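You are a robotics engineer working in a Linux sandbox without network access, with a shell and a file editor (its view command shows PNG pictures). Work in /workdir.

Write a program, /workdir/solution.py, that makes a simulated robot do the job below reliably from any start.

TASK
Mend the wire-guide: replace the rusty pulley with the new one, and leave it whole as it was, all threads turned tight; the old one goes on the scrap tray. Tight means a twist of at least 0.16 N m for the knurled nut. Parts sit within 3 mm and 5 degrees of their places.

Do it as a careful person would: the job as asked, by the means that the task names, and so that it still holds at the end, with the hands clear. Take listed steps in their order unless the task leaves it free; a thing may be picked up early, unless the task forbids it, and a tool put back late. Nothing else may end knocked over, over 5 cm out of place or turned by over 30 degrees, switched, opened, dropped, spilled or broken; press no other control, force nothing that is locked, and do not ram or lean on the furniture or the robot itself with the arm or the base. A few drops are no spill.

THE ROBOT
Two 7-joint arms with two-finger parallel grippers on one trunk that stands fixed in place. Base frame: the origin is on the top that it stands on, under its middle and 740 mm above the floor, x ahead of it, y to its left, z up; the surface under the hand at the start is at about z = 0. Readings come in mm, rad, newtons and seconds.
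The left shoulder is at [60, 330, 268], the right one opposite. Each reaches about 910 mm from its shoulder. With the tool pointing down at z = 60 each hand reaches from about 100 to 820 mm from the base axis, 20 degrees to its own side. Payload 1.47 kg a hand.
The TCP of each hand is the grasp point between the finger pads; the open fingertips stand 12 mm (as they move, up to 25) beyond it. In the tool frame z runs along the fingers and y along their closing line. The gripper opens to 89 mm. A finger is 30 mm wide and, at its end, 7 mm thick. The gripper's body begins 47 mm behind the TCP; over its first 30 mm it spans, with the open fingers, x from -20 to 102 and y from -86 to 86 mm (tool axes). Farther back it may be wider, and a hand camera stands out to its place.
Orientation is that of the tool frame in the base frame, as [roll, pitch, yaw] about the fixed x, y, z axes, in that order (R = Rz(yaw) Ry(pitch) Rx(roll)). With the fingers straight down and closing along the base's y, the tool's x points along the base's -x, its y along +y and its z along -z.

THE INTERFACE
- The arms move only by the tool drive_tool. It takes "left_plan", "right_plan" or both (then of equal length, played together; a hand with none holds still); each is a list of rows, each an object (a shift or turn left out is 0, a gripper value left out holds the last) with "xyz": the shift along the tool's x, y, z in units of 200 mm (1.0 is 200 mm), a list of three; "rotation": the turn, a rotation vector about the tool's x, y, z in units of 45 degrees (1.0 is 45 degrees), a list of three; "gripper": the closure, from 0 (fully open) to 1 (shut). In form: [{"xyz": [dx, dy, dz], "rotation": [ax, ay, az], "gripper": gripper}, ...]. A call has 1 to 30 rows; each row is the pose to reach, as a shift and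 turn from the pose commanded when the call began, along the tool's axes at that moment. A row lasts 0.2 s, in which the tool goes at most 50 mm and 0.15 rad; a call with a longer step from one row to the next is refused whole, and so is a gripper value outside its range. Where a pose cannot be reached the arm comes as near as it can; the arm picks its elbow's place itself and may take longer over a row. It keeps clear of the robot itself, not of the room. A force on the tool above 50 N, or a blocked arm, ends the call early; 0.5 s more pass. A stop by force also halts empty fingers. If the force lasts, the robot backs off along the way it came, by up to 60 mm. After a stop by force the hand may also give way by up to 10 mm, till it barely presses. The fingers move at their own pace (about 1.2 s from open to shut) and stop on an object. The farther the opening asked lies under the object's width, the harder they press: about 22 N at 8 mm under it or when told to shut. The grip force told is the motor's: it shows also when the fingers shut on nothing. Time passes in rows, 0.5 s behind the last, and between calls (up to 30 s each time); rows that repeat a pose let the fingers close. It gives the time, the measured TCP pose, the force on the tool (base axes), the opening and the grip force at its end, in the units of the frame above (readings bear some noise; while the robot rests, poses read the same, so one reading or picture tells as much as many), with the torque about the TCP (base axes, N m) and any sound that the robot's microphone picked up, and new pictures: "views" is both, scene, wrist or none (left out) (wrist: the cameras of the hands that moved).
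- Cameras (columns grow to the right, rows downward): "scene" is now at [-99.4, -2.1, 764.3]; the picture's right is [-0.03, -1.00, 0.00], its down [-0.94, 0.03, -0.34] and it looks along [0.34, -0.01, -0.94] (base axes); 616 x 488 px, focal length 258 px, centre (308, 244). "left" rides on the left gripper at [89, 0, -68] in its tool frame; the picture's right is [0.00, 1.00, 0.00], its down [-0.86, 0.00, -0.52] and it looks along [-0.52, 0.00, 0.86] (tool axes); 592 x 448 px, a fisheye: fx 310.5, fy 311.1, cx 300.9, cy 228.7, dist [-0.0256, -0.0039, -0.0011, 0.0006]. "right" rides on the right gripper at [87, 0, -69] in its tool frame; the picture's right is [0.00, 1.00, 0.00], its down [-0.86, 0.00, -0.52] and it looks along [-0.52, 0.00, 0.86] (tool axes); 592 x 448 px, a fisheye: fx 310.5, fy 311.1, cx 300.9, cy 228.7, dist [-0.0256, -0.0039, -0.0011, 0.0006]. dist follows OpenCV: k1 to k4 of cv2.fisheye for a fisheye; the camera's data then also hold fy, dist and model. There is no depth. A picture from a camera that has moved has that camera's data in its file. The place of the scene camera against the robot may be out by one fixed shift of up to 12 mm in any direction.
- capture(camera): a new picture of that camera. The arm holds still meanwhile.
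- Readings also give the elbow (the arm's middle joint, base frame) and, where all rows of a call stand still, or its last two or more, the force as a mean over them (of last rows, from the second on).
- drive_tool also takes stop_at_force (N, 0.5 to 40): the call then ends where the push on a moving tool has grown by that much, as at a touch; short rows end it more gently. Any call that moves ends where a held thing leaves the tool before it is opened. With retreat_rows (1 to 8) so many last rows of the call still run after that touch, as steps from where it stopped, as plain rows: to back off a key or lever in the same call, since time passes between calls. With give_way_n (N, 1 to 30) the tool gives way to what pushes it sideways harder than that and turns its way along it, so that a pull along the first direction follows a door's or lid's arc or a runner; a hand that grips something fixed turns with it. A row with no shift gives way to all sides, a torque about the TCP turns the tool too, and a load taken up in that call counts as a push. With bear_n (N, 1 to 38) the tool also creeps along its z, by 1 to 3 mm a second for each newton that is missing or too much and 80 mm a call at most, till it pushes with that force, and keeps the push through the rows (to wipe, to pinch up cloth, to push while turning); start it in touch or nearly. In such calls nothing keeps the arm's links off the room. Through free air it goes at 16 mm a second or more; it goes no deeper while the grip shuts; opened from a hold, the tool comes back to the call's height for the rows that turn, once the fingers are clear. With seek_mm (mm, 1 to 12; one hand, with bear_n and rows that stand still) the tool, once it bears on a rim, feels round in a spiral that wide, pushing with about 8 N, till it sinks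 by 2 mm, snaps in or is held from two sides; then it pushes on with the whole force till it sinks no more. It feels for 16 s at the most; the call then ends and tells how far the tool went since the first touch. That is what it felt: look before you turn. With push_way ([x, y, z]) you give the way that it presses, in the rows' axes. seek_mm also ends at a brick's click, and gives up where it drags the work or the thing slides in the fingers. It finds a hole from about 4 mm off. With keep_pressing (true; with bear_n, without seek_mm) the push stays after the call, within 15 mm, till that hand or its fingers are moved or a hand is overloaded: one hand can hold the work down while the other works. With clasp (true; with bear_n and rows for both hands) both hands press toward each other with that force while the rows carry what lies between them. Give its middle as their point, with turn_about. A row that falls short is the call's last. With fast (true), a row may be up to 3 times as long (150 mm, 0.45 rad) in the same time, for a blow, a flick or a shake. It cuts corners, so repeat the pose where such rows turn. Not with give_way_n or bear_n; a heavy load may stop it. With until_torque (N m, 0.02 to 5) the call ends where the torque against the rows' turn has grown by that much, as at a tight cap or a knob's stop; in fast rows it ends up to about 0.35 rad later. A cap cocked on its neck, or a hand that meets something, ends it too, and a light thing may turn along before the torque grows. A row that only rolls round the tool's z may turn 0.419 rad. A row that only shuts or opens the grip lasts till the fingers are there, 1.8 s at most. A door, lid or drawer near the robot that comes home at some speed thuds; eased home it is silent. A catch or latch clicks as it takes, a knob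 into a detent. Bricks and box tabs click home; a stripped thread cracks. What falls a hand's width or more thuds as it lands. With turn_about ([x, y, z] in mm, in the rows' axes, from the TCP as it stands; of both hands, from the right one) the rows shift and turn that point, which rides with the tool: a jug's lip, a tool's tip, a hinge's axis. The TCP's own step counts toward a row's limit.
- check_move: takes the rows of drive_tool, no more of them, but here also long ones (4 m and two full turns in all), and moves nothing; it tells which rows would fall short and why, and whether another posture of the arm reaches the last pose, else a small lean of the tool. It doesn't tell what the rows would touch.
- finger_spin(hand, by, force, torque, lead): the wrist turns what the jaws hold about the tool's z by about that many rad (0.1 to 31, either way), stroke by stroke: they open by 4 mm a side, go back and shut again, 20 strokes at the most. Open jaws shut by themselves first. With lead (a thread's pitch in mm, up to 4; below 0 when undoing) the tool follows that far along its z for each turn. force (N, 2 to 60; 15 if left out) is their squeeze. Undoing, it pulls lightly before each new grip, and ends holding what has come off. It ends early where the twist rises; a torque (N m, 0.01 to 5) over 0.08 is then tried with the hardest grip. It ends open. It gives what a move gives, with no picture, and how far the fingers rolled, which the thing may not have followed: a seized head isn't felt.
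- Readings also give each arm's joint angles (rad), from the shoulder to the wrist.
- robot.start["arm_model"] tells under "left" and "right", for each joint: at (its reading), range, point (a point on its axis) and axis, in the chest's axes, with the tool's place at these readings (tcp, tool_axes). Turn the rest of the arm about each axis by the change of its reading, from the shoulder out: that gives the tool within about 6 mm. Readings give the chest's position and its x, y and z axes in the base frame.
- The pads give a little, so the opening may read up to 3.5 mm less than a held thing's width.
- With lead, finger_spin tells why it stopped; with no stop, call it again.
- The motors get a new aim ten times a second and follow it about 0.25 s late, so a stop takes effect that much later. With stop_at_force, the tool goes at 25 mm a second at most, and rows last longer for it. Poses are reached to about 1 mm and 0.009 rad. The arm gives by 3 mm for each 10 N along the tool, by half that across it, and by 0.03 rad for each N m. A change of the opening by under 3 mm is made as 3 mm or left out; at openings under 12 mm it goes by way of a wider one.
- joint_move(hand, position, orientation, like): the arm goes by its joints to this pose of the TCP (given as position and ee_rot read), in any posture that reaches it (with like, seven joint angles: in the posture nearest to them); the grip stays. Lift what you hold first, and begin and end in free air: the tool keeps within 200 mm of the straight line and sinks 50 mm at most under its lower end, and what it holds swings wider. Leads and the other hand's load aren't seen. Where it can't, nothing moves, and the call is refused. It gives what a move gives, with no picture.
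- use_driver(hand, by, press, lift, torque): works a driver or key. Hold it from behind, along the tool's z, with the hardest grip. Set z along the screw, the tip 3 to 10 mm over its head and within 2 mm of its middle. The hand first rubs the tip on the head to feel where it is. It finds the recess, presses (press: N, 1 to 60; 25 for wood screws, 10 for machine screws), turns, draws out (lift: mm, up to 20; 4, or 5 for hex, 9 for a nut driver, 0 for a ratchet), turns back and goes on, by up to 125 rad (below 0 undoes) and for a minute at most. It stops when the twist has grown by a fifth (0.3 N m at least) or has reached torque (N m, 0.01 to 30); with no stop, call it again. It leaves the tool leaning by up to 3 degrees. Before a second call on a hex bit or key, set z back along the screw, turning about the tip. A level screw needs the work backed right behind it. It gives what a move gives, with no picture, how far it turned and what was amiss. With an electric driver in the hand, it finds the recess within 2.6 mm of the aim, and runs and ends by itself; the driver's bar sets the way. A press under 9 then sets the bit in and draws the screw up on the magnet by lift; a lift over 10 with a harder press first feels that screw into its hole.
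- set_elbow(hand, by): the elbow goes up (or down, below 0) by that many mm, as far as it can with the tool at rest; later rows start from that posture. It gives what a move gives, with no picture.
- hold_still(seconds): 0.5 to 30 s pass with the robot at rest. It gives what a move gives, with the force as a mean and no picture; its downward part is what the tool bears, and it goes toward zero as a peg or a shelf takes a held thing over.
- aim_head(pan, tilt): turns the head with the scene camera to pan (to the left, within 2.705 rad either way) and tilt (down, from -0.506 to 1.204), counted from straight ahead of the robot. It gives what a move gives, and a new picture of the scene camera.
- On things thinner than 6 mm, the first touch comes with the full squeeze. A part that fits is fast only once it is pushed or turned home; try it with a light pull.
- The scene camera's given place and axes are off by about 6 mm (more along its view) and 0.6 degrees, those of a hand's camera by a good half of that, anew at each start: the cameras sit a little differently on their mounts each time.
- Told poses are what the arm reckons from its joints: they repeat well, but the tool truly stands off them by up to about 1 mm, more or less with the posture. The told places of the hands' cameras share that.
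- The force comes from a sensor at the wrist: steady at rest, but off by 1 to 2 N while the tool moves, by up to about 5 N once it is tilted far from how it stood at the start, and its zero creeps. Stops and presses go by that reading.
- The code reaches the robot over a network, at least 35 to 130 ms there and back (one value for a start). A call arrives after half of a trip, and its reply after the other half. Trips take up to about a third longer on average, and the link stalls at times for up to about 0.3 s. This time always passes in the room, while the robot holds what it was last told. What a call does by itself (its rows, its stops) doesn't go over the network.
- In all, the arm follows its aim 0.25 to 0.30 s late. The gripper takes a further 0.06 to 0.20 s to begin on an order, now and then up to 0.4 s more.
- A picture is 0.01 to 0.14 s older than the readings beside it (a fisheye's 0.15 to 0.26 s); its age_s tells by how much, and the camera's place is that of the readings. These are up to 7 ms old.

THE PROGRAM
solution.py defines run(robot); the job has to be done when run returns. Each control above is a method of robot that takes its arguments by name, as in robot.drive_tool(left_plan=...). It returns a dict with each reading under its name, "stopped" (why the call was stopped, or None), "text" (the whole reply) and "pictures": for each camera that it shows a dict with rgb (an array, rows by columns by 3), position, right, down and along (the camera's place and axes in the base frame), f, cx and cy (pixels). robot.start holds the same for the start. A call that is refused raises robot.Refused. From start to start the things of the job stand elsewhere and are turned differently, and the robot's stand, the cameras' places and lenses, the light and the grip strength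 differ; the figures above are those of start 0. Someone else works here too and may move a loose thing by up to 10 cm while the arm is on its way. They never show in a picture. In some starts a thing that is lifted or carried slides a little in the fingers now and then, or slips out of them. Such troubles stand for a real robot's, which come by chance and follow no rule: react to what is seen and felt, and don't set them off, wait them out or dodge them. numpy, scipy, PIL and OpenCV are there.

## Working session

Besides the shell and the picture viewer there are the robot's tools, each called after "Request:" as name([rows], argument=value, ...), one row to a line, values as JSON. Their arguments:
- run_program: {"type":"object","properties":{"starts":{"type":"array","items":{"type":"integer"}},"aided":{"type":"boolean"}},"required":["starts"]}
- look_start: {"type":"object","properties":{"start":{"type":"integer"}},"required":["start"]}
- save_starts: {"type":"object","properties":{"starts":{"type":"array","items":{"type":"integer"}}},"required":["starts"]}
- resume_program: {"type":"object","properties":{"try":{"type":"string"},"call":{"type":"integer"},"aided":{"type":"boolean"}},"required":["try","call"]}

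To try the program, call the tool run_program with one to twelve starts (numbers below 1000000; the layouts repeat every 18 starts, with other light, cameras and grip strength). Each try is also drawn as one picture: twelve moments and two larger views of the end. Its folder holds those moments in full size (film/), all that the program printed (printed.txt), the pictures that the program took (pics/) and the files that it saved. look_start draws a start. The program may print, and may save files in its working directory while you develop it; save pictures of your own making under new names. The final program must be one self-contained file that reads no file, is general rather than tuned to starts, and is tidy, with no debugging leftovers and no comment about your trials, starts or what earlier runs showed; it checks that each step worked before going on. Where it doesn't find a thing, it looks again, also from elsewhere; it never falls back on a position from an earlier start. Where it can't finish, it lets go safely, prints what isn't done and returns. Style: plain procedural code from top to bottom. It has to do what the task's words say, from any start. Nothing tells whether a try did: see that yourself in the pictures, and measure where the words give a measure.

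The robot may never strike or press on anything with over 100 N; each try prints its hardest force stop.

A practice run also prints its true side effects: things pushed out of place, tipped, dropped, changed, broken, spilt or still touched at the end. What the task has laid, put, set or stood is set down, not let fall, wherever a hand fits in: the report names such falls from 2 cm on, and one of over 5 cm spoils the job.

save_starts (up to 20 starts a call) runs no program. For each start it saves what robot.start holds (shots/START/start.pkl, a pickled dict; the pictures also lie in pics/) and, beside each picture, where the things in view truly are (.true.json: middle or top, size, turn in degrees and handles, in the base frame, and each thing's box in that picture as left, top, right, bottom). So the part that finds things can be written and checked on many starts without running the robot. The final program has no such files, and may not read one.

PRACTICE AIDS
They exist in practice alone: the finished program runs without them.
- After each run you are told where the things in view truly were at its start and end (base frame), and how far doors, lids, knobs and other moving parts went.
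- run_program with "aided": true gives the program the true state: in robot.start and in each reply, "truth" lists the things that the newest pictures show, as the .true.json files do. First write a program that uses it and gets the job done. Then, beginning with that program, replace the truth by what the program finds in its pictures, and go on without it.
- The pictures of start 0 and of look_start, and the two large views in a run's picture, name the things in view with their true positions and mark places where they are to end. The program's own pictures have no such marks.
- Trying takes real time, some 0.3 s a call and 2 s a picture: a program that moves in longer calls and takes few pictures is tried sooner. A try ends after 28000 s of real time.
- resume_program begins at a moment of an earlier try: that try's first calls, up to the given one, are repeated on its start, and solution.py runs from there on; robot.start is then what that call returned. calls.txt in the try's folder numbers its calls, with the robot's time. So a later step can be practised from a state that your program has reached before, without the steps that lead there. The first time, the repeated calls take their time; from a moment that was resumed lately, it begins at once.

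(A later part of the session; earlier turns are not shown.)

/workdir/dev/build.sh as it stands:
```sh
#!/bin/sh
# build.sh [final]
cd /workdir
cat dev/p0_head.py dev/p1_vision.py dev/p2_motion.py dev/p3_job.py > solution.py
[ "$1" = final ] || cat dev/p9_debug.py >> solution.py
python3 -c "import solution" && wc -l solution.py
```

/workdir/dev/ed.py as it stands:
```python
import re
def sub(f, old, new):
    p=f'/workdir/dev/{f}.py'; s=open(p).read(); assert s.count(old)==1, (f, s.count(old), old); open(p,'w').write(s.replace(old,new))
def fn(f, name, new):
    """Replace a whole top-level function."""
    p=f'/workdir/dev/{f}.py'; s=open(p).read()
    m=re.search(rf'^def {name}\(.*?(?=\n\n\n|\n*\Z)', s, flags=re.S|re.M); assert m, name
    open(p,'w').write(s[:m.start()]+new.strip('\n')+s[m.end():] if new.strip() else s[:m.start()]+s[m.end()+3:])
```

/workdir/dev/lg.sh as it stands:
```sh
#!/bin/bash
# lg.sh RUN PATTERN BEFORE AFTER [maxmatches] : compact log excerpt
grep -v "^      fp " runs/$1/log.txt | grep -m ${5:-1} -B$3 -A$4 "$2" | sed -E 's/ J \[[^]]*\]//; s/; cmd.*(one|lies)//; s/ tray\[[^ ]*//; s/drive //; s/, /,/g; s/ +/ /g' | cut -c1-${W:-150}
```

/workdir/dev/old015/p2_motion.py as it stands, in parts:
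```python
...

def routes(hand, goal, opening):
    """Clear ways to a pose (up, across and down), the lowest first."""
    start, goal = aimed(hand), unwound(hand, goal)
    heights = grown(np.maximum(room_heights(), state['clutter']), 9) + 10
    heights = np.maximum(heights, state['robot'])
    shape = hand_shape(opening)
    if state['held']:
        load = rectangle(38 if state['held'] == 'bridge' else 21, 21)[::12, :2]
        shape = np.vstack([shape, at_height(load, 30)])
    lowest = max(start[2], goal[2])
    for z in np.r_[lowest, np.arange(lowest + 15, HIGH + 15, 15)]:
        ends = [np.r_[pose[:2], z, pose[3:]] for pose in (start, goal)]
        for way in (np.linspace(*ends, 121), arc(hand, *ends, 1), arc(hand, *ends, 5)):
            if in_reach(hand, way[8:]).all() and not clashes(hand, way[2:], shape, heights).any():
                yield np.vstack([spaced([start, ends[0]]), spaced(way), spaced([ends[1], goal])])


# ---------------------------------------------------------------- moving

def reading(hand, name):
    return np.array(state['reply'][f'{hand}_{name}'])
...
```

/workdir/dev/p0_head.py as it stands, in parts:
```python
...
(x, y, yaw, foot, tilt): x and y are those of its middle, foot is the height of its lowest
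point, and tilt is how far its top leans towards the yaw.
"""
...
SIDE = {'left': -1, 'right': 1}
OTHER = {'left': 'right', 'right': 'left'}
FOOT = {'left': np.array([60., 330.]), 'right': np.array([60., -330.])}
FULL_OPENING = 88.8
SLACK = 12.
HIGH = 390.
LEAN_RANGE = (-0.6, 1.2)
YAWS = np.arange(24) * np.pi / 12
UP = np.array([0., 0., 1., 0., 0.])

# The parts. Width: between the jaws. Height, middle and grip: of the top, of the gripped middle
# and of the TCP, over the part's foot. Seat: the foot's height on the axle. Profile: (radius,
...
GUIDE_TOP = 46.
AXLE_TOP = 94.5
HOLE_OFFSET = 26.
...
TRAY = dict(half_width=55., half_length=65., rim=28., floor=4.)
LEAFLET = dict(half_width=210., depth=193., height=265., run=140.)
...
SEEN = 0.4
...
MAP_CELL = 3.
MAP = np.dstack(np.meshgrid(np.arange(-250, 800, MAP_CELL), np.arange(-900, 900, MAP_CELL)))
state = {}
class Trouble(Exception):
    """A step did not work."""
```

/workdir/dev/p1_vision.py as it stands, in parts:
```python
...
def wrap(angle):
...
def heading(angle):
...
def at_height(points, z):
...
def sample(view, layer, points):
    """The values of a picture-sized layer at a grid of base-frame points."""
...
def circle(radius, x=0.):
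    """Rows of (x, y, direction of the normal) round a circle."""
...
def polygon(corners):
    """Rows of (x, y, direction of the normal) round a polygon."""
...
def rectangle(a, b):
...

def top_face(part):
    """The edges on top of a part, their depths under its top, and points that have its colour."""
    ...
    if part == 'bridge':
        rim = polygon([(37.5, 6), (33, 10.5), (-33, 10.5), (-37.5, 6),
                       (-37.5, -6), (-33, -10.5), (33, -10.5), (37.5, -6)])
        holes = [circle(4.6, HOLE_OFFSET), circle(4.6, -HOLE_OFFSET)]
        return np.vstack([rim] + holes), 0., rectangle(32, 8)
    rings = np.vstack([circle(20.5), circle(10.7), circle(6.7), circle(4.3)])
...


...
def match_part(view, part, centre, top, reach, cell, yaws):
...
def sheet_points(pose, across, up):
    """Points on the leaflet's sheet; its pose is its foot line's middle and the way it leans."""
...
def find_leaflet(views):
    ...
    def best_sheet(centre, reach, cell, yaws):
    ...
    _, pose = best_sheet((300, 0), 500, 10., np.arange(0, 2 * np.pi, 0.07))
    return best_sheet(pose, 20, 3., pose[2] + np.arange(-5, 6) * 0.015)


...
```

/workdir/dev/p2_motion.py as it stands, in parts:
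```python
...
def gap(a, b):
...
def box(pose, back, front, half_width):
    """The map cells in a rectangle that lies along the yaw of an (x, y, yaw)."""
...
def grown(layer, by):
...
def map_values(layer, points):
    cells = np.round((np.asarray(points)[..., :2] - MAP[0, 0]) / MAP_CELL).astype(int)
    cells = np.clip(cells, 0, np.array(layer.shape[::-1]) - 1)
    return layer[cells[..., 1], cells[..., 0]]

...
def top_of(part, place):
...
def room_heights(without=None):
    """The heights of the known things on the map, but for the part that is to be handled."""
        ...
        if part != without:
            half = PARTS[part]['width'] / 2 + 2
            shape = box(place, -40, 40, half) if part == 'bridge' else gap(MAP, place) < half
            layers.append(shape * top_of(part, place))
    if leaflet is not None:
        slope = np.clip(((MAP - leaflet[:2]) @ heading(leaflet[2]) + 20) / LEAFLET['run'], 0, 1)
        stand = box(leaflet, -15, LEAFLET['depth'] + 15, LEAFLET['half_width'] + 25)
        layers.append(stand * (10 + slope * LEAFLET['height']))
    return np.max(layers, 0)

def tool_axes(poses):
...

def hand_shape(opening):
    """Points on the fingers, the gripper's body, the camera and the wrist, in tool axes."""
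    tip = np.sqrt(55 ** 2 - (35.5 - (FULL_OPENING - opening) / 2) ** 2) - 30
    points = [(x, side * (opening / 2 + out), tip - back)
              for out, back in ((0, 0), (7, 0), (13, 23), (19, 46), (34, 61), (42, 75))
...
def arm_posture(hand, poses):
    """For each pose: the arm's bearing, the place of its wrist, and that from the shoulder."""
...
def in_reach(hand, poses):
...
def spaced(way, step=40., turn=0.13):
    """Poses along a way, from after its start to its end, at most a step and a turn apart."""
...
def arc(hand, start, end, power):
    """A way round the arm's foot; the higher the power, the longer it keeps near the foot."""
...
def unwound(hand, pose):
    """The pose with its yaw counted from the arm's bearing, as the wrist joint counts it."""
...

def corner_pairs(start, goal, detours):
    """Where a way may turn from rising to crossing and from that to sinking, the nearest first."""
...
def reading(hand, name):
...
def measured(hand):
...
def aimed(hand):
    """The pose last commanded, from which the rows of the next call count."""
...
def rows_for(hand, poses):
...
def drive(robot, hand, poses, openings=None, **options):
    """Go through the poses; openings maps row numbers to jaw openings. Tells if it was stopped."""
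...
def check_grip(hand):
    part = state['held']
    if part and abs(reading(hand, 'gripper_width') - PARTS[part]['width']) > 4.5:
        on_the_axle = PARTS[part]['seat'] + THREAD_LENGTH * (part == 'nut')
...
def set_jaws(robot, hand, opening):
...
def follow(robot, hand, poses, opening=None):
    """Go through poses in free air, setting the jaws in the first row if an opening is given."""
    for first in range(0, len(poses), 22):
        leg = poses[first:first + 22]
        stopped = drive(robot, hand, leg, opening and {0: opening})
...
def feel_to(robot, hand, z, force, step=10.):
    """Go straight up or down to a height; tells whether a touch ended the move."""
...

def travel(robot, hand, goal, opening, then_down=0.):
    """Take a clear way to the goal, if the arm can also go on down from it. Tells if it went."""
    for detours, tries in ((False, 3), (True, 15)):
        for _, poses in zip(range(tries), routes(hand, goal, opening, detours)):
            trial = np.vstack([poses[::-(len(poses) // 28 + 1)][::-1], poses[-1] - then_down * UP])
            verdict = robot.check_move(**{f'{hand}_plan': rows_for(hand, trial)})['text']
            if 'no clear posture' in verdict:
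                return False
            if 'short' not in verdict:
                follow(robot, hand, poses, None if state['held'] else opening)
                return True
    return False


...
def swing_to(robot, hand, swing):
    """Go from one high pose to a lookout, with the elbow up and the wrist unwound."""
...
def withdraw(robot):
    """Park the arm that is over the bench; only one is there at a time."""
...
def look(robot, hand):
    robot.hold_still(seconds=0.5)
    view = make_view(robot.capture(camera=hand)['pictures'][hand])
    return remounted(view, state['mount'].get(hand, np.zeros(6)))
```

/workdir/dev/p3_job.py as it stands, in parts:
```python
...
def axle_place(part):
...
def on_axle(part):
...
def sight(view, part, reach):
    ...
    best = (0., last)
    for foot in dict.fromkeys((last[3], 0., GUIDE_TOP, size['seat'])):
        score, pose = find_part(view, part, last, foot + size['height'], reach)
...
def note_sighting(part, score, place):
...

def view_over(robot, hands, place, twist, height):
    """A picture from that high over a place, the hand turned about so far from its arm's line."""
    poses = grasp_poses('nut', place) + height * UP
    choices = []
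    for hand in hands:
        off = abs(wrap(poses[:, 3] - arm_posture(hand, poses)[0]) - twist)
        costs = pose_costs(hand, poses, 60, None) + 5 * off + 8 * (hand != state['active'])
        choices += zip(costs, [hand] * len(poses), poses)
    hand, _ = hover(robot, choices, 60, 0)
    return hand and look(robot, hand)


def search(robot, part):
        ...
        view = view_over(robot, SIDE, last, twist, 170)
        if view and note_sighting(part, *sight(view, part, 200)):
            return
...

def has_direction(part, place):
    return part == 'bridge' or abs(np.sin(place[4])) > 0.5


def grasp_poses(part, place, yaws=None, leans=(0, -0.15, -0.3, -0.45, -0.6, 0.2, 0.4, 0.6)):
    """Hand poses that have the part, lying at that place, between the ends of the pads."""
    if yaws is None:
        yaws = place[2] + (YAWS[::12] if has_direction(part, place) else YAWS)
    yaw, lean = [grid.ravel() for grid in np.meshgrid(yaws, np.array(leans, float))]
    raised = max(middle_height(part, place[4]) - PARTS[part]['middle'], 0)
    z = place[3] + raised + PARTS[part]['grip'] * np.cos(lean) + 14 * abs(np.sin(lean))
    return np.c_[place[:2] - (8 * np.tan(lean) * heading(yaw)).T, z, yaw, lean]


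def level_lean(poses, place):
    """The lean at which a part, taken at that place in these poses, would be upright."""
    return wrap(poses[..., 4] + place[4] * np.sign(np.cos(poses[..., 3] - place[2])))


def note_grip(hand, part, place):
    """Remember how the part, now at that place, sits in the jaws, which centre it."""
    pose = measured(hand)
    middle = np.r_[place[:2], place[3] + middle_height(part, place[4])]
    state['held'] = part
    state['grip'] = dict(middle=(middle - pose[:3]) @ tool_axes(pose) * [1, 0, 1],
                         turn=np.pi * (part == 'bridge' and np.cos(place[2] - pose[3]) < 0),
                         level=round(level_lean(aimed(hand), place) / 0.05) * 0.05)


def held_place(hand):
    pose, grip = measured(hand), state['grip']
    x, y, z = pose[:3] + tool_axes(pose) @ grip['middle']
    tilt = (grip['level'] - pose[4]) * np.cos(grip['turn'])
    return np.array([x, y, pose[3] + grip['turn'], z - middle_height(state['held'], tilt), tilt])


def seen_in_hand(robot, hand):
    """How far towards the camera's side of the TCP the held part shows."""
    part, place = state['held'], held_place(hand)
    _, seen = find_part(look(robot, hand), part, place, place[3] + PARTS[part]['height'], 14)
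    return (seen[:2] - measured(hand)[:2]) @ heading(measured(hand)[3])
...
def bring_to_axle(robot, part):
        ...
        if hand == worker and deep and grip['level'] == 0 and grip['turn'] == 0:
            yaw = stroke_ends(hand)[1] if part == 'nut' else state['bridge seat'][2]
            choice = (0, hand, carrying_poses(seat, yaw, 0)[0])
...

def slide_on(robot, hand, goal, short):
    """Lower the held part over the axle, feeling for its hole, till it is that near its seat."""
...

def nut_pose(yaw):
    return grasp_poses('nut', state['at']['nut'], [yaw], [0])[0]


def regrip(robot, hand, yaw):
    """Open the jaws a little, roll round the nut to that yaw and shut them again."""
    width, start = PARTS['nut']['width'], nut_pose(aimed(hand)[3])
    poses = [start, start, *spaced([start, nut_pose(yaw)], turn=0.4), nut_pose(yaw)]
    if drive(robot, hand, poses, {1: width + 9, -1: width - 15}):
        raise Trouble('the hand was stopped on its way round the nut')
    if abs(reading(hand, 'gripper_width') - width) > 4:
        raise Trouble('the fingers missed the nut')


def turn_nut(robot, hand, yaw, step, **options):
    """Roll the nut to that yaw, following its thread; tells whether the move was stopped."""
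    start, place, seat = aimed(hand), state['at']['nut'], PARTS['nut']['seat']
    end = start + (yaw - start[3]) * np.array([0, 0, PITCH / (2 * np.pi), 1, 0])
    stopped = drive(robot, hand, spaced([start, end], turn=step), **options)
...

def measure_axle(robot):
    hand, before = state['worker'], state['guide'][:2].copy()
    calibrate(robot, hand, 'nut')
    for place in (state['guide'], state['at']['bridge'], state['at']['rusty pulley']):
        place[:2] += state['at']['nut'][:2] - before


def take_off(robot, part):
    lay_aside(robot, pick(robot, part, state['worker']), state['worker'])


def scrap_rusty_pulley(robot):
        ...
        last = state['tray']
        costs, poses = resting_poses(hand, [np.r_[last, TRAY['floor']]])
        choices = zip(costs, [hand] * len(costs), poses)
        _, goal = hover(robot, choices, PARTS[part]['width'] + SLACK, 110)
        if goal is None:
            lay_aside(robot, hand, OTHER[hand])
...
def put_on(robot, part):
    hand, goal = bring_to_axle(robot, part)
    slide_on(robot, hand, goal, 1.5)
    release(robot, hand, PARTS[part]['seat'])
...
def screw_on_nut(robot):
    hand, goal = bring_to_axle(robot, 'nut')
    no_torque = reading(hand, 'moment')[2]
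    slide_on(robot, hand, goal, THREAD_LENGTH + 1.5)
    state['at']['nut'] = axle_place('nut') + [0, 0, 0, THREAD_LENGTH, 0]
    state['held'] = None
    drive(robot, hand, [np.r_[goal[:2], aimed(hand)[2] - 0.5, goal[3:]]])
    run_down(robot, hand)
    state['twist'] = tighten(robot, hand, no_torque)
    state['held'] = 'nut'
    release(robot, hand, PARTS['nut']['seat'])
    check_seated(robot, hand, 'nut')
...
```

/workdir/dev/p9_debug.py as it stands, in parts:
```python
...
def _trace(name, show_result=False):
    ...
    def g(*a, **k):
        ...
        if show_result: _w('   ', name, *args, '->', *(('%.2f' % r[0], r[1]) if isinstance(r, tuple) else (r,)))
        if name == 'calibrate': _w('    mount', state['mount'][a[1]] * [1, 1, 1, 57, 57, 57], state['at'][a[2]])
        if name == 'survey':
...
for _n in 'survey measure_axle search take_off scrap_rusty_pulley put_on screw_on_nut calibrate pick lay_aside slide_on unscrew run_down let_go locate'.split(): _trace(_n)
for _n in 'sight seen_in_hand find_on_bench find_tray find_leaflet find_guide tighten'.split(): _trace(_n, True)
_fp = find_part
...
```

```bash
cd /workdir; cat > /tmp/e.py <<'E'
import sys; sys.path.insert(0,'/workdir/dev')
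from ed import *
sub('p0_head', "point, and tilt is how far its top leans towards the yaw.", "point, and tilt is how far it has rolled over about the line of its yaw.")
s=open('/workdir/dev/p0_head.py').read()
a=s.index('# The parts.'); b=s.index('GUIDE_TOP')
s=s[:a]+'''# The parts. Height and middle: of the top and of the gripped middle, over the part's foot.
# Seat: the foot's height on the axle. Profile: (radius, height) from the foot up.
# Tilts: those in which the part can come to rest, and look different, when it topples.
PULLEY = dict(height=14., middle=7., seat=58., tilts=[np.pi / 2],
              profile=[(6.7, 0), (6.7, 2.5), (21, 2.5), (21, 11.5), (6.7, 11.5), (6.7, 14)])
PARTS = {
    'nut': dict(height=19., middle=13., seat=82., tilts=[0.95, np.pi / 2, np.pi], colour='steel',
                profile=[(9, 0), (9, 7), (13.8, 7), (13.8, 19)]),
    'bridge': dict(height=10., middle=5., seat=72., tilts=[np.pi / 2], colour='orange',
                   profile=[(11, 0), (11, 10)]),
    'rusty pulley': dict(PULLEY, colour='rust'),
    'new pulley': dict(PULLEY, colour='blue'),
}
NUT_WIDTH = 27.6
'''+s[b:]
s=s.replace("LEAN_RANGE = (-0.6, 1.2)\n", "LEANS = np.arange(-4, 9) * 0.15\n")
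open('/workdir/dev/p0_head.py','w').write(s)

fn('p1_vision','middle_height','')
sub('p1_vision','def top_face(part):','''def outline(part, radius):
    """The rim of a part where its profile has that radius, which is half the bridge's width."""
    if part != 'bridge':
        return circle(radius)
    half = np.array([(22, 0), (27, 5), (27, -5), (22, 0)]) + radius * np.c_[[1] * 4, [-1, -1, 1, 1]]
    return polygon(np.vstack([half, -half]))


def part_axes(place):
    return Rotation.from_euler('xz', [place[4], place[2]]).as_matrix()


def extent(part, directions):
    """How far a part reaches from its middle, along directions that are given in its own axes."""
    size = PARTS[part]
    rims = [at_height(outline(part, radius)[:, :2], height - size['middle'])
            for radius, height in size['profile']]
    return (directions @ np.vstack(rims).T).max(-1)


def middle_of(part, place):
    return np.r_[place[:2], place[3] + extent(part, -part_axes(place)[2])]


def top_face(part):''')
sub('p1_vision','''        rim = polygon([(37.5, 6), (33, 10.5), (-33, 10.5), (-37.5, 6),
                       (-37.5, -6), (-33, -10.5), (33, -10.5), (37.5, -6)])
''','')
sub('p1_vision','np.vstack([rim] + holes)','np.vstack([outline(part, 10.5)] + holes)')
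sub('p1_vision','''    return best_sheet(pose, 20, 3., pose[2] + np.arange(-5, 6) * 0.015)
''','''    score, pose = best_sheet(pose, 20, 3., pose[2] + np.arange(-5, 6) * 0.015)
    return score, refit_leaflet(views, pose)


def refit_leaflet(views, pose):
    """The leaflet's pose with its foot line set on the border of wood and paper, if that shows."""
    trials = [pose + np.r_[shift * heading(pose[2]), turn]
              for shift in np.arange(-30, 31, 1.5) for turn in np.arange(-15, 16) * 0.008]
    lines = np.array([sheet_points(trial, np.linspace(-0.9, 0.9, 40), 0) for trial in trials])
    steps = np.outer((1.5, 4, 8), np.r_[heading(pose[2]), 0])
    votes = sum((sample(view, view['wood'], lines - step)
                 * sample(view, view['paper'], lines + step)).mean(1)
                for view in views for step in steps)
    return trials[votes.argmax()] if votes.max() > 0.8 else pose
''')

fn('p2_motion','top_of','')
sub('p2_motion','''            half = PARTS[part]['width'] / 2 + 2
''','''            half = max(PARTS[part]['profile'])[0] + 2
''')
sub('p2_motion',"layers.append(shape * top_of(part, place))","layers.append(shape * (middle_of(part, place)[2] + extent(part, part_axes(place)[2])))")
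sub('p2_motion','''        slope = np.clip(((MAP - leaflet[:2]) @ heading(leaflet[2]) + 20) / LEAFLET['run'], 0, 1)
        stand = box(leaflet, -15, LEAFLET['depth'] + 15, LEAFLET['half_width'] + 25)
        layers.append(stand * (10 + slope * LEAFLET['height']))
''','''        stand = box(leaflet, 0, LEAFLET['depth'] + 15, LEAFLET['half_width'] + 20)
        layers.append(stand * np.interp((MAP - leaflet[:2]) @ heading(leaflet[2]),
                                        (4, LEAFLET['run'] - 20), (0, LEAFLET['height'] + 10)))
''')
sub('p2_motion','''def hand_shape(opening):''','''def finger_length(opening):
    """How far the fingertips stand beyond the TCP."""
    return np.sqrt(55 ** 2 - (35.5 - (FULL_OPENING - opening) / 2) ** 2) - 30


def finger_depth(opening, lean):
    """How far the lowest corner of the fingers lies under the TCP."""
    return finger_length(opening) * np.cos(lean) + 14 * abs(np.sin(lean))


def hand_shape(opening):''')
sub('p2_motion','''    tip = np.sqrt(55 ** 2 - (35.5 - (FULL_OPENING - opening) / 2) ** 2) - 30
    points = [(x, side * (opening / 2 + out), tip - back)''','''    points = [(x, side * (opening / 2 + out), finger_length(opening) - back)''')
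fn('p2_motion','clashes','''
def overlaps(hand, poses, shape, heights):
    """For each pose, how far points of the hand and the forearm's end lie under the heights."""
    points = poses[:, None, :3] + shape @ tool_axes(poses).transpose(0, 2, 1)
    joint = arm_posture(hand, poses)[1][:, None] + at_height(circle(50)[::40, :2], -55)
    points = np.concatenate([points, joint], 1)
    return map_values(heights, points) - points[..., 2]
''')
sub('p2_motion','''    cells = np.clip(cells, 0, np.array(layer.shape[::-1]) - 1)
    return layer[cells[..., 1], cells[..., 0]]''','''    cells = np.clip(cells, 0, np.array(MAP.shape[1::-1]) - 1)
    return layer[..., cells[..., 1], cells[..., 0]]''')
fn('p2_motion','pose_costs','''
def pose_costs(hand, poses, opening, without=None):
    """How awkward each pose is; infinite where the hand does not fit or the arm does not reach."""
    solid = np.maximum(room_heights(without), state['robot'])
    layers = np.array([solid, grown(solid, 6), grown(np.maximum(solid, state['clutter']), 15)])
    hits, close, near = (overlaps(hand, poses, hand_shape(opening), layers) > 0).sum(-1)
    bearing, _, stretch = arm_posture(hand, poses)
    cost = (0.4 * wrap(poses[:, 3] - bearing) ** 2 + 8 * abs(poses[:, 4]) + 4 * (poses[:, 4] != 0)
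            + np.maximum(210 - stretch, 0) / 25 + 2 * np.sqrt(close) + np.sqrt(near)
            + np.maximum(200 - gap(poses, FOOT[OTHER[hand]]), 0) / 5)
    return np.where(in_reach(hand, poses) & (hits == 0), cost, np.inf)


def choices_from(hand, poses, opening, extra, without=None):
    """The (cost, hand, pose, opening) of those poses that fit."""
    costs = pose_costs(hand, poses, opening, without) + extra
    return [(cost, hand, pose, opening) for cost, pose in zip(costs, poses) if cost < np.inf]
''')
fn('p2_motion','corner_pairs','''
def ways(hand, start, goal):
    """Ways across the bench, each with a least height: first the plain ones, then detours."""
    for least in (0, 170, 270, HIGH):
        yield np.linspace(start, goal, 121), least
        yield arc(hand, start, goal, 1), least
        yield arc(hand, start, goal, 5), least
    random = np.random.default_rng(0)
    for spread in np.linspace(0.3, 1, 150):
        via = start + random.uniform() * (goal - start)
        via += spread * random.normal(0, (130, 130, 0, 0.8, 0.3))
        yield np.vstack([np.linspace(start, via, 80), np.linspace(via, goal, 80)]), 0
''')
fn('p2_motion','routes','''
def routes(hand, goal, opening):
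    """Clear routes to a pose. They keep low, so that a part which slips does not fall far."""
    start, goal = aimed(hand), unwound(hand, goal)
    heights = grown(np.maximum(room_heights(), state['clutter']), 12) + 10
    heights = np.maximum(heights, state['robot']).clip(30)
    shape = hand_shape(opening)
    if state['held']:
        load = rectangle(38 if state['held'] == 'bridge' else 21, 21)[::12, :2]
        shape = np.vstack([shape, at_height(load + state['grip']['middle'][:2], 30)])
    for way, least in ways(hand, start, goal):
        needed = np.maximum(way[:, 2] + overlaps(hand, way, shape, heights).max(1), least)
        needed[[0, -1]] = np.maximum(needed[[0, -1]], (start[2], goal[2]))
        steps = np.linalg.norm(np.diff(way, axis=0) * (1, 1, 0, 120, 120), axis=1)
        gone = np.r_[0, np.cumsum(steps)]
        way[:, 2] = (needed - 1.5 * np.maximum(abs(gone[:, None] - gone) - 15, 0)).max(1)
        if needed.max() < HIGH + 15 and in_reach(hand, way[8:]).all():
            legs = ([start, way[0]], way, [way[-1], goal])
            yield np.vstack([spaced(leg, 30.) for leg in legs])
''')
fn('p2_motion','travel','''
def travel(robot, hand, goal, opening, then_down=0.):
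    """Take a clear route to the goal, if the arm can also go on down from it. Tells if it went."""
    for _, poses in zip(range(24), routes(hand, goal, opening)):
        trial = np.vstack([poses[::-(len(poses) // 28 + 1)][::-1], poses[-1] - then_down * UP])
        verdict = robot.check_move(**{f'{hand}_plan': rows_for(hand, trial)})['text']
        if 'no clear posture' in verdict:
            break
        if 'short' not in verdict:
            follow(robot, hand, poses, None if state['held'] else opening)
            return True
    return False
''')
fn('p2_motion','hover','''
def hover(robot, choices, height):
    """Go that high over the cheapest of the choices that works out; gives its hand and pose."""
    failed = {hand: [] for hand in SIDE}
    for _, hand, pose, opening in sorted(choices, key=lambda choice: choice[0]):
        if len(failed[hand]) > 20 or any(
                gap(other, pose) < 30 and abs(wrap(other[3] - pose[3])) < 0.4
                and other[4] == pose[4] for other in failed[hand]):
            continue
        if state['active'] != hand:
            withdraw(robot)
            state['active'] = hand
            swing_to(robot, hand, np.clip(SIDE[hand] * arm_posture(hand, pose)[0], -1.4, 0.9))
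        if travel(robot, hand, pose + height * UP, opening, height):
            return hand, unwound(hand, pose)
        failed[hand].append(pose)
    return None, None
''')
sub('p2_motion',"abs(reading(hand, 'gripper_width') - PARTS[part]['width']) > 4.5", "reading(hand, 'gripper_width') < state['grip']['width'] - 4.5")
sub('p2_motion','''    robot.hold_still(seconds=0.5)
    view = make_view''','''    if not state['held']:
        robot.hold_still(seconds=0.5)
    view = make_view''')
sub('p2_motion','''    for first in range(0, len(poses), 22):
        leg = poses[first:first + 22]''','''    for leg in np.array_split(poses, len(poses) // 23 + 1):''')

fn('p3_job','view_over','''
def view_over(robot, hands, place, twist, height):
    """A picture from that high over a place, the hand turned about so far from its arm's line."""
    poses = grasp_poses(place, NUT_WIDTH, YAWS, LEANS[:8]) + height * UP
    choices = []
    for hand in hands:
        off = abs(wrap(poses[:, 3] - arm_posture(hand, poses)[0]) - twist)
        choices += choices_from(hand, poses, 60, 5 * off + 8 * (hand != state['active']))
    hand, _ = hover(robot, choices, 0)
    return hand and look(robot, hand)
''')
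s=open('/workdir/dev/p3_job.py').read()
a=s.index('def has_direction('); b=s.index('def slide_on(')
s=s[:a]+'''def has_direction(part, place):
    return part == 'bridge' or abs(np.sin(place[4])) > 0.5


def width_across(part, place, yaw):
    """The width of a part between the jaws of a hand that has that yaw."""
    line = np.r_[heading(yaw + np.pi / 2), 0] @ part_axes(place)
    return extent(part, line) + extent(part, -line)


def opening_for(width):
    return min(width + SLACK, FULL_OPENING)


def off_upright(part, axes):
    """The angle by which a part with these axes is tipped; only the nut has a wrong way up."""
    level = np.clip(axes[..., 2, 2], -1, 1)
    return np.arccos(level if part == 'nut' else abs(level))


def grasp_poses(place, width, yaws, leans, ahead=0.):
    """Hand poses that have a place between the ends of the pads, so far towards the camera."""
    yaw, lean = [grid.ravel() for grid in np.meshgrid(yaws, leans)]
    z = place[3] + finger_depth(width, lean) + 1.2
    return np.c_[place[:2] - ((ahead + 8 * np.tan(lean)) * heading(yaw)).T, z, yaw, lean]


def grasp_choices(part, hands, wanted):
    """Ways to take a part.

    A grip costs extra if it is off centre, shallow, turned, or such that no lean of the hand
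    brings the part upright. On the axle the fingers can reach down past the part.
    """
    place, choices = state['at'][part], []
    depths = {0: 0, 5: 6, -7: -8} if on_axle(part) and part != 'nut' else {0: 0, 5: 6}
    leaned = tool_axes(grasp_poses(place, 0, 0, LEANS))
    for turns in (YAWS[::12], YAWS[6::12]) if has_direction(part, place) else [YAWS]:
        width = width_across(part, place, place[2] + turns[0])
        length = width_across(part, place, place[2] + turns[0] + np.pi / 2)
        variants = [(ahead, raised) for raised in depths
                    for ahead in (0, 10, -10, 25, -25) if abs(ahead) < max(11, length / 2)]
        poses = np.vstack([grasp_poses(place, width, place[2] + turns, LEANS[:10], ahead)
                           + raised * UP for ahead, raised in variants])
        extra = np.repeat([0.3 * abs(ahead) + depths[raised] for ahead, raised in variants],
                          len(poses) // len(variants))
        extra += 8 * np.maximum(extra, 0) * abs(poses[:, 4])
        in_hand = tool_axes(poses).transpose(0, 2, 1) @ part_axes(place)
        extra += 20 * off_upright(part, leaned[:, None] @ in_hand).min(0)
        if part == 'bridge':
            extra += 5 * ('bridge seat' in state) * (poses[:, 3] != place[2]) + 0.3 * width
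        for hand in hands:
            choices += choices_from(hand, poses, opening_for(width),
                                    extra + 5 * (hand != wanted), part)
    return choices


def note_grip(hand, part, place):
    """Remember how the part, now at that place, sits in the jaws, which centre it."""
    pose = measured(hand)
    state['held'] = part
    state['grip'] = dict(middle=(middle_of(part, place) - pose[:3]) @ tool_axes(pose) * [1, 0, 1],
                         axes=tool_axes(aimed(hand)).T @ part_axes(place),
                         width=reading(hand, 'gripper_width'))


def held_place(hand):
    """Where the held part is, taken as upright."""
    pose, grip = measured(hand), state['grip']
    x, y, z = pose[:3] + tool_axes(pose) @ grip['middle']
    axes = tool_axes(pose) @ grip['axes']
    return np.array([x, y, np.arctan2(axes[1, 0], axes[0, 0]),
                     z - extent(state['held'], -axes[2]), 0])


def carrying_poses(spots, foot, yaws, leans):
    """Hand poses that put the held part, or else the fingertips, at that height on the spots."""
    grip = state['grip']
    poses = grasp_poses(np.zeros(4), 0, yaws, leans)
    poses[:, :3] = -tool_axes(poses) @ grip['middle']
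    poses[:, 2] += extent(state['held'], -(tool_axes(poses) @ grip['axes'])[:, 2])
    if foot < GUIDE_TOP:
        poses[:, 2] = np.maximum(poses[:, 2], finger_depth(grip['width'], poses[:, 4]) + 0.5)
    return np.vstack([poses + np.r_[spot[:2], foot, 0, 0] for spot in spots])


def carrying_choices(hand, poses, extra=0.):
    """Choices of poses for the loaded hand; it costs extra to turn it or to tip the part."""
    grip, now = state['grip'], aimed(hand)
    bearing = arm_posture(hand, poses)[0]
    turn = abs(bearing + wrap(poses[:, 3] - bearing) - now[3])
    tipped = off_upright(state['held'], tool_axes(poses) @ grip['axes'])
    return choices_from(hand, poses, opening_for(grip['width']), extra + turn + 40 * tipped)


def reach_for(robot, part, wanted):
    """Put open jaws round a part, those of the wanted hand if they fit; gives the hand."""
    hands = SIDE
    for _ in range(7):
        if part in state['lost']:
            search(robot, part)
        last = state['at'][part].copy()
        choices = grasp_choices(part, [wanted] if on_axle(part) else hands, wanted)
        hand, pose = hover(robot, choices, 60)
        if not hand:
            state['lost'].add(part)
            raise Trouble(f'no hand can get at the {part}')
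        seen = locate(robot, hand, part)
        place = state['at'][part]
        change = (place - last) * [1, 1, has_direction(part, last), 1, 10]
        hands = [hand] if seen and np.linalg.norm(change) < 20 else SIDE
        if hands == [hand] and hand not in state['mount'] and place[4] == 0:
            calibrate(robot, hand, part)
        elif seen and np.linalg.norm(change) < 4 and abs(change[2]) < 0.15:
            goal = pose + [change[0], change[1], change[3], change[2], 0]
            follow(robot, hand, spaced([aimed(hand), goal + 32 * UP]))
            if feel_to(robot, hand, goal[2], 6) and measured(hand)[2] > goal[2] + 4:
                raise Trouble(f'something is in the way of the fingers at the {part}')
            return hand
    raise Trouble(f'the {part} is not seen in one place twice')


def pick(robot, part, wanted):
    """Take a part from wherever it is and lift it clear; gives the hand that has it."""
    if state['held'] == part:
        return state['active']
    hand = reach_for(robot, part, wanted)
    fitted, width = on_axle(part), width_across(part, state['at'][part], aimed(hand)[3])
    if part == 'nut' and fitted:
        unscrew(robot, hand)
    else:
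        set_jaws(robot, hand, width - 15)
    if abs(reading(hand, 'gripper_width') - width) > 4:
        raise Trouble(f'the fingers missed the {part}')
    place = state['at'].pop(part)
    if part == 'bridge' and 'bridge seat' not in state:
        place[2] = aimed(hand)[3] + wrap(2 * (place[2] - aimed(hand)[3])) / 2
        state['guide'][2] += wrap(2 * (place[2] - state['guide'][2])) / 2
        place[:2] = state['guide'][:2] + HOLE_OFFSET * heading(state['guide'][2])
        state['bridge seat'] = place
    note_grip(hand, part, place)
    lift = AXLE_TOP + 6 - place[3] if fitted else 12
    if feel_to(robot, hand, aimed(hand)[2] + lift, 20):
        raise Trouble(f'the {part} is caught')
    return hand


def release(robot, hand, foot):
    """Open the jaws round the part, which now stands at that height, and go up."""
    pose = aimed(hand)
    state['at'][state['held']] = np.r_[held_place(hand)[:3], foot, 0]
    state['held'] = None
    follow(robot, hand, [pose, *spaced([pose, pose + 55 * UP], 20)],
           opening_for(state['grip']['width']))


def set_down(robot, hand, goal, foot):
    """Lower the held part till it touches, and let go if that is at the right height."""
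    follow(robot, hand, spaced([aimed(hand), goal + 35 * UP]))
    if not feel_to(robot, hand, goal[2] + 5, 4):
        feel_to(robot, hand, goal[2] - 8, 3, 1.5)
    if -6 < measured(hand)[2] - goal[2] < 15:
        release(robot, hand, foot)
        return True
    feel_to(robot, hand, goal[2] + 45, 20)
    return False


def free_spots(hands):
    """The handiest spots of bare bench within reach of these hands, as rows of (x, y, cost)."""
    free = state['bare'] & (np.maximum(room_heights(), state['robot']) == 0)
    room = cv2.distanceTransform(free.astype(np.uint8), cv2.DIST_L2, 5) * MAP_CELL
    cost = gap(MAP, state['guide']) - 4 * np.minimum(room, 75) - 2 * np.minimum(MAP[..., 0], 170)
    if 'new pulley' in state['at'] and not on_axle('new pulley'):
        cost -= 2 * np.minimum(gap(MAP, state['at']['new pulley']), 140)
    cost[room < 45] = np.inf
    for hand in hands:
        cost[abs(gap(MAP, FOOT[hand]) - 450) > 195] = np.inf
    cells = np.c_[MAP[cost < np.inf], cost[cost < np.inf] / 15]
    spots = []
    while len(cells) and len(spots) < 80:
        spots.append(cells[cells[:, 2].argmin()])
        cells = cells[gap(cells, spots[-1]) > 40]
    return np.array(spots)


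def aside_choices(hand, taker):
    """Ways to put the held part on the bench where the taker's hand gets at it from above."""
    spots, grip = free_spots({hand, taker}), state['grip']
    if not len(spots):
        return []
    turn = held_place(hand)[2] - measured(hand)[3]
    grasps = np.vstack([grasp_poses(np.r_[spot, 0], 30, YAWS + turn, 0) for spot in spots])
    later = pose_costs(taker, grasps, 50).reshape(len(spots), 1, len(YAWS))
    if state['held'] != 'bridge':
        later = later.min(-1, keepdims=True)
    tipped = off_upright(state['held'], tool_axes(carrying_poses(spots[:1], 0, 0, LEANS))
                         @ grip['axes'])
    leans = LEANS[np.argsort(tipped)[:4]]
    extra = np.broadcast_to(later + spots[:, 2, None, None], (len(spots), len(leans), len(YAWS)))
    return carrying_choices(hand, carrying_poses(spots, 0, YAWS, leans), extra.ravel())


def lay_aside(robot, hand, taker):
    """Put the held part on the bench, as upright as the hand's lean allows."""
    part = state['held']
    for _ in range(3):
        _, goal = hover(robot, aside_choices(hand, taker), 35)
        if goal is None:
            break
        if set_down(robot, hand, goal, 0):
            locate(robot, hand, part)
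            return
        state['bare'] &= gap(MAP, goal) > 30
    raise Trouble(f'there is no free place for the {part}')


def sits_well(robot, hand):
    """Allow for a slide of the held part down the fingers; tells whether it still sits squarely."""
    part, place, view = state['held'], held_place(hand), look(robot, hand)
    top = place[3] + PARTS[part]['height']
    score, slide = max((match_part(view, part, place, top - slide, 1.2, 0.3, place[2:3])[0], slide)
                       for slide in np.arange(-2, 14))
    state['grip']['middle'][2] += slide * (slide > 1)
    return score > SEEN


def bring_to_axle(robot, part):
    """Leave the working hand upright over the axle with the part; gives the pose that seats it."""
    worker = state['worker']
    seat = state['bridge seat'] if part == 'bridge' else axle_place(part)
    for _ in range(8):
        hand = pick(robot, part, worker)
        along, _, down = np.diag(state['grip']['axes'])
        if hand == worker and down < -0.998 and (part != 'bridge' or along > 0.99):
            poses = carrying_poses([seat], seat[3], seat[2] if part == 'bridge' else YAWS, 0)
            _, goal = hover(robot, carrying_choices(hand, poses + 8 * UP), AXLE_TOP + 9 - seat[3])
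            if goal is None:
                raise Trouble(f'there is no clear way to the axle for the {part}')
            if sits_well(robot, hand):
                return carrying_poses([seat], seat[3], goal[3], 0)[0]
        lay_aside(robot, hand, worker)
    raise Trouble(f'the {part} does not sit well in the fingers')


'''+s[b:]
open('/workdir/dev/p3_job.py','w').write(s)
fn('p3_job','nut_pose','')
fn('p3_job','stroke_ends','''
def nut_pose(yaw):
    """The pose in which a stroke begins, with the fingertips just clear of the bridge."""
    return np.r_[state['guide'][:2], PARTS['nut']['seat'] + 28.5, yaw, 0]


def stroke_ends(hand):
    """The lower and the higher yaw of the widest clear stroke, of half a turn at most."""
    yaws = arm_posture(hand, nut_pose(0))[0] + np.arange(-8, 9) * 0.2617
    costs = pose_costs(hand, np.array([nut_pose(yaw) for yaw in yaws]), 44, 'nut')
    for span in (12, 10, 8, 6, 4):
        totals = [costs[first:first + span + 1].sum() for first in range(len(yaws) - span)]
        if min(totals) < np.inf:
            return yaws[np.argmin(totals)], yaws[np.argmin(totals) + span]
    raise Trouble('there is no room to turn the nut')
''')
fn('p3_job','regrip','''
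def regrip(robot, hand, yaw):
    """Open the jaws a little, roll round the nut to that yaw and shut them again."""
    start = aimed(hand)
    if abs(yaw - start[3]) > np.pi:
        halfway = nut_pose((start[3] + yaw) / 2)
        follow(robot, hand, [start, *spaced([start, halfway])], NUT_WIDTH + 9)
        start = halfway
    poses = [start, nut_pose(start[3]), *spaced([nut_pose(start[3]), nut_pose(yaw)], turn=0.4)]
    if drive(robot, hand, poses + poses[-1:], {0: NUT_WIDTH + 9, -1: NUT_WIDTH - 15}):
        raise Trouble('the hand was stopped on its way round the nut')
    if abs(reading(hand, 'gripper_width') - NUT_WIDTH) > 4:
        raise Trouble('the fingers missed the nut')
''')
sub('p3_job','''        costs, poses = resting_poses(hand, [np.r_[last, TRAY['floor']]])
        choices = zip(costs, [hand] * len(costs), poses)
        _, goal = hover(robot, choices, PARTS[part]['width'] + SLACK, 110)
''','''        poses = carrying_poses([last], TRAY['floor'], last[2] + YAWS, LEANS)
        _, goal = hover(robot, carrying_choices(hand, poses), 60)
''')
sub('p3_job','''    hand, goal = bring_to_axle(robot, part)
    slide_on(robot, hand, goal, 1.5)''','''    hand = state['worker']
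    slide_on(robot, hand, bring_to_axle(robot, part), 3.5)''')
sub('p3_job','''    hand, goal = bring_to_axle(robot, 'nut')''','''    hand, goal = state['worker'], bring_to_axle(robot, 'nut')''')
sub('p3_job','THREAD_LENGTH + 1.5)','THREAD_LENGTH + 2.5)')
sub('p3_job','''    drive(robot, hand, [np.r_[goal[:2], aimed(hand)[2] - 0.5, goal[3:]]])
''','''    regrip(robot, hand, stroke_ends(hand)[1])
    drive(robot, hand, [aimed(hand) - 0.8 * UP])
''')
sub('p3_job','''    state['held'] = 'nut'
    release(''','''    note_grip(hand, 'nut', state['at']['nut'])
    release(''')
fn('p3_job','measure_axle','''
def measure_axle(robot):
    hand, guide, at = state['worker'], state['guide'], state['at']
    calibrate(robot, hand, 'nut')
    at['bridge'][:2] += at['nut'][:2] - guide[:2]
    guide[:2] = at['rusty pulley'][:2] = at['nut'][:2]
    view = view_over(robot, [hand], at['bridge'], 1.5 * SIDE[hand], 70)
    if view and note_sighting('bridge', *sight(view, 'bridge', 10)):
        guide[2] = at['bridge'][2]
''')
sub('p3_job','''        if view and note_sighting(part, *sight(view, part, 200)):''','''        if view and state['leaflet'] is not None:
            state['leaflet'] = refit_leaflet([view], state['leaflet'])
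        if view and note_sighting(part, *sight(view, part, 200)):''')
sub('p9_debug',"'sight seen_in_hand ","'sight sits_well refit_leaflet ")
sub('p9_debug',"        if name == 'calibrate':","        if name == 'sits_well': _w('    grip', state['grip']['middle'], held_place(a[1]))\n        if name == 'calibrate':")
E
python3 /tmp/e.py; grep -n "'width'\]\|'grip'\]\b" dev/p[0-3]*.py | grep PARTS; dev/build.sh
```

```text
1402 solution.py
```

Request:
run_program(starts=[3,10,4], aided=true)

```text
start 3: the program ran to its end; ended at 439 s after 245 calls; force stops 0; side effects: none; picture: runs/019_start3/film.png
truly, at the start (base frame, mm): new pulley middle [59.0, 136.0, 7.0], turned -135.0 degrees; pulley bridge middle [170.0, 144.0, 77.0], turned -90.0 degrees; knurled nut middle [170.0, 170.0, 92.0], turned -90.0 degrees; rusty pulley middle [170.0, 170.0, 65.0], turned -90.0 degrees; scrap tray middle [301.0, -88.0, 14.0], turned -49.0 degrees; leaflet middle [376.0, 244.0, 133.0], turned -88.0 degrees; guide wheel carton middle [545.0, 600.0, 25.0], turned -82.0 degrees
truly, at the end (base frame, mm): new pulley middle [170.0, 170.0, 65.0], turned -90.0 degrees; pulley bridge middle [170.0, 144.0, 77.0], turned -89.0 degrees; knurled nut middle [170.0, 170.0, 92.0], turned 69.0 degrees; rusty pulley middle [301.0, -85.0, 11.0], turned -67.0 degrees; scrap tray middle [301.0, -88.0, 14.0], turned -49.0 degrees; leaflet middle [376.0, 244.0, 133.0], turned -88.0 degrees
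The wire-guide is mended; the nut was turned to 0.25 N m.
calls 245 t 439.1 cpu 14 elbow 429.1 fmax 7

start 10: the program ran to its end; ended at 432 s after 260 calls; force stops 0; side effects: none; picture: runs/019_start10/film.png
truly, at the start (base frame, mm): new pulley middle [240.0, 132.0, 7.0], turned 145.0 degrees; pulley bridge middle [170.0, 44.0, 77.0], turned -90.0 degrees; knurled nut middle [170.0, 70.0, 92.0], turned -90.0 degrees; rusty pulley middle [170.0, 70.0, 65.0], turned -90.0 degrees; scrap tray middle [296.0, -255.0, 14.0], turned 92.0 degrees; leaflet middle [455.0, 57.0, 133.0], turned -91.0 degrees; clamp strap middle [420.0, -370.0, 6.0], turned -93.0 degrees
truly, at the end (base frame, mm): new pulley middle [170.0, 70.0, 65.0], turned 174.0 degrees; pulley bridge middle [170.0, 44.0, 77.0], turned -90.0 degrees; knurled nut middle [170.0, 70.0, 92.0], turned 19.0 degrees; rusty pulley middle [299.0, -252.0, 11.0], turned -102.0 degrees; scrap tray middle [296.0, -255.0, 14.0], turned 92.0 degrees; leaflet middle [455.0, 57.0, 133.0], turned -91.0 degrees
The wire-guide is mended; the nut was turned to 0.24 N m.
calls 260 t 432.0 cpu 14 elbow 506.9 fmax 9

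start 4: the program ran to its end; ended at 593 s after 350 calls; force stops 0; side effects: none; picture: runs/019_start4/film.png
truly, at the start (base frame, mm): pulley spacer middle [170.0, -30.0, 52.0], turned -90.0 degrees; new pulley middle [91.0, 210.0, 7.0], turned -124.0 degrees; pulley bridge middle [170.0, -56.0, 77.0], turned -90.0 degrees; knurled nut middle [170.0, -30.0, 92.0], turned -90.0 degrees; rusty pulley middle [170.0, -30.0, 65.0], turned -90.0 degrees; scrap tray middle [268.0, -331.0, 14.0], turned 11.0 degrees; leaflet middle [418.0, 15.0, 133.0], turned -94.0 degrees; clamp strap middle [420.0, -470.0, 6.0], turned -93.0 degrees; leaflet middle [751.0, -430.0, 133.0], turned 90.0 degrees
truly, at the end (base frame, mm): pulley spacer middle [170.0, -30.0, 52.0], turned -90.0 degrees; new pulley middle [170.0, -30.0, 65.0], turned -135.0 degrees; pulley bridge middle [170.0, -56.0, 77.0], turned -90.0 degrees; knurled nut middle [170.0, -30.0, 92.0], turned -42.0 degrees; rusty pulley middle [274.0, -330.0, 11.0], turned -142.0 degrees; scrap tray middle [268.0, -331.0, 14.0], turned 11.0 degrees; leaflet middle [418.0, 15.0, 133.0], turned -94.0 degrees
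Could not take the bridge off: the bridge slipped out of the fingers
Could not put the bridge back: something is in the way of the fingers at the bridge
Could not screw the nut on tight: the nut slipped out of the fingers
Could not screw the nut on tight: the nut slipped out of the fingers
Could not screw the nut on tight: the nut slipped out of the fingers
The wire-guide is mended; the nut was turned to 0.24 N m.
calls 350 t 592.7 cpu 22 elbow 467.2 fmax 14
```

```bash
cd /workdir; dev/lg.sh 019_start4 "something is in the way" 8 14; grep -h -A1 "sits_well" runs/019*/log.txt | grep grip; for s in 3 10 4; do grep -B3 -m1 "^take_off" runs/019_start$s/log.txt | grep sight; grep "find_tray" runs/019_start$s/log.txt | tail -1;  grep -B2 "stop20" runs/019_start$s/log.txt | grep -v stop20 | grep -E "r [12]  " | head -3 | cut -c1-110; done; W=120 dev/lg.sh 019_start4 "screw_on_nut the nut slipped" 4 10 3 | grep -E "capture|left the" | sed -E 's/new.*bridge[^ ]*//'
```

```text
put_on bridge
pick bridge right
 #215 362.4 r 7 [265.6,27.7,86.9] [-0.003,1.557] F [0.6,0.1,-0.3] M 0.02 w 33.9 0.0 
locate right bridge
 #217 capture right new[170,-30,65]-135/0 bridge[266,27,5]-91/0 nut[225,88,10]58/0 rusty[274,-330,11]-142/0
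 sight bridge 20 -> 0.79 [266.56 26.8 1.57 0. 0. ]
 #218 364.8 r 1 [265.9,27.2,58.6] [-0.002,1.569] F [1.0,0.1,0.4] M 0.02 w 33.9 0.1 
 #219 366.8 r 4 stop6 [266.2,28.0,34.1] [-0.002,1.571] F [-0.2,-0.1,2.1] M -0.01 w 33.9 0.0 TOUCH
TROUBLE in pick something is in the way of the fingers at the bridge
TROUBLE in put_on something is in the way of the fingers at the bridge
let_go
 #220 367.9 r 1 [266.1,27.5,33.6] [-0.002,1.569] F [0.9,0.0,0.1] M 0.02 w 44.1 0.0 
 #221 370.3 r 5 stop25 [265.4,27.2,78.8] [-0.003,1.569] F [0.6,0.3,-0.1] M 0.02 w 44.1 0.2 
put_on bridge
pick bridge right
 #223 371.8 r 3 [265.8,27.8,86.0] [-0.002,1.569] F [0.7,0.2,-0.3] M 0.02 w 33.9 0.1 
locate right bridge
 #225 capture right new[170,-30,65]-135/0 bridge[289,-22,5]-94/0 nut[225,88,10]58/0 rusty[274,-330,11]-142/0
 sight bridge 20 -> 0.14 [285.16 8.4 1.51 0. 0. ]
 sight bridge 130 -> 0.61 [288.76 -21.6 1.51 0. 0. ]
 #227 376.9 r 5 [287.2,-21.3,85.9] [-0.002,1.503] F [0.9,0.2,-0.3] M 0.01 w 33.9 0.1 
locate right bridge
 #229 capture right new[170,-30,65]-135/0 bridge[289,-22,5]-94/0 nut[225,88,10]58/0 rusty[274,-330,11]-142/0
    grip [-0.4 -0.  17.7] [171.5   70.32   0.52 110.69   0.  ]
    grip [-0.02  0.   21.  ] [169.9   44.12   1.57 111.22   0.  ]
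    grip [ 0.6  0.  12.8] [169.52  70.44   3.14 111.18   0.  ]
    grip [-1.95  0.   18.  ] [170.41 171.02   1.05 111.67   0.  ]
    grip [-0.3  0.  21.4] [171.2  143.9    1.58 111.6    0.  ]
    grip [-0.6  0.  12.6] [170.85 170.16  -0.   111.27   0.  ]
    grip [-1.01 -0.   17.4 ] [171.   -29.44   0.   111.37   0.  ]
    grip [-0.2  0.  21.3] [169.6  -55.95   1.56 110.72   0.  ]
    grip [ 0.19 -0.   12.5 ] [170.29 -30.71   0.   111.26   0.  ]
    sight bridge 10 -> 0.48 [170.95 144.72   1.54  72.     0.  ]
    find_tray [304.   -87.     2.28] 130 -> 0.68 [301.   -87.     2.28]
  #88 182.4 drive r 2  [170.5, 171.4, 115.1] [0.002, 2.927] F [-0.2, 0.4, -0.2] M -0.01 w 26.8 28.2 J [ 0.8  0
  #104 203.7 drive r 1  [170.7, 135.3, 91.8] [-0.007, 1.583] F [2.2, 0.2, 0.4] M -0.09 w 22.0 27.3 J [ 0.6  0.
  #120 223.7 drive r 1  [170.4, 171.1, 75.9] [-0.002, 1.604] F [1.4, -0.2, 0.4] M -0.01 w 41.5 28.0 J [ 0.7  0
    sight bridge 10 -> 0.52 [169.49  44.74   1.58  72.     0.  ]
    find_tray [ 295.   -252.      1.56] 130 -> 0.68 [ 298.   -252.      1.62]
  #113 188.1 drive r 2  [171.5, 69.8, 114.9] [0.003, 3.138] F [0.3, 0.5, 0.1] M -0.01 w 27.3 27.9 J [ 0.7  0.6
  #129 209.1 drive r 1  [170.0, 34.8, 91.3] [0.003, 1.577] F [-3.0, 0.6, 0.8] M -0.05 w 22.0 27.8 J [ 0.6  0.7
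  #145 230.8 drive r 1  [170.1, 70.5, 75.4] [0.003, 1.519] F [-2.3, 0.6, 0.7] M 0.0 w 41.6 27.6 J [ 0.6  0.7 -
    sight bridge 10 -> 0.51 [169.89 -55.67   1.59  72.     0.  ]
    find_tray [ 271.   -330.      0.18] 130 -> 0.77 [ 274.   -330.      0.18]
  #88 184.5 drive r 2  [171.0, -31.0, 114.8] [0.0, 2.527] F [0.2, 0.2, -0.5] M 0.0 w 27.3 27.7 J [ 1.1  0.2  0
  #104 204.8 drive r 1  [170.4, -66.3, 91.2] [0.0, 1.571] F [-2.3, 0.2, 0.3] M 0.0 w 22.0 28.4 J [ 0.9  0.3  0
  #118 222.6 drive r 1  [170.4, -65.3, 91.7] [0.002, 1.565] F [0.4, -0.1, 0.5] M 0.01 w 22.0 27.7 J [ 0.9  0.3
 #254 425.2 r 8 [199.9,37.2,116.1] [-0.004,1.313] F [0.3,0.2,0.0] M 0.01 w 11.9 0.1 the held thing left the tool
 #260 capture right  nut[259,41,10]-12/180 rusty[274,-330,11]-142/0
 #272 444.8 r 2 stop20 [262.3,45.4,38.5] [0.003,1.044] F [0.6,-0.7,2.3] M 0.04 w 16.8 12.1 the held thing left the tool
 #278 capture right  nut[261,43,10]-7/180 rusty[274,-330,11]-142/0
 #288 463.1 r 8 [201.2,-6.1,137.2] [-0.002,1.222] F [0.8,0.4,0.3] M 0.02 w 12.5 0.1 the held thing left the tool
 #294 capture right  nut[237,29,10]-51/0 rusty[274,-330,11]-142/0
```

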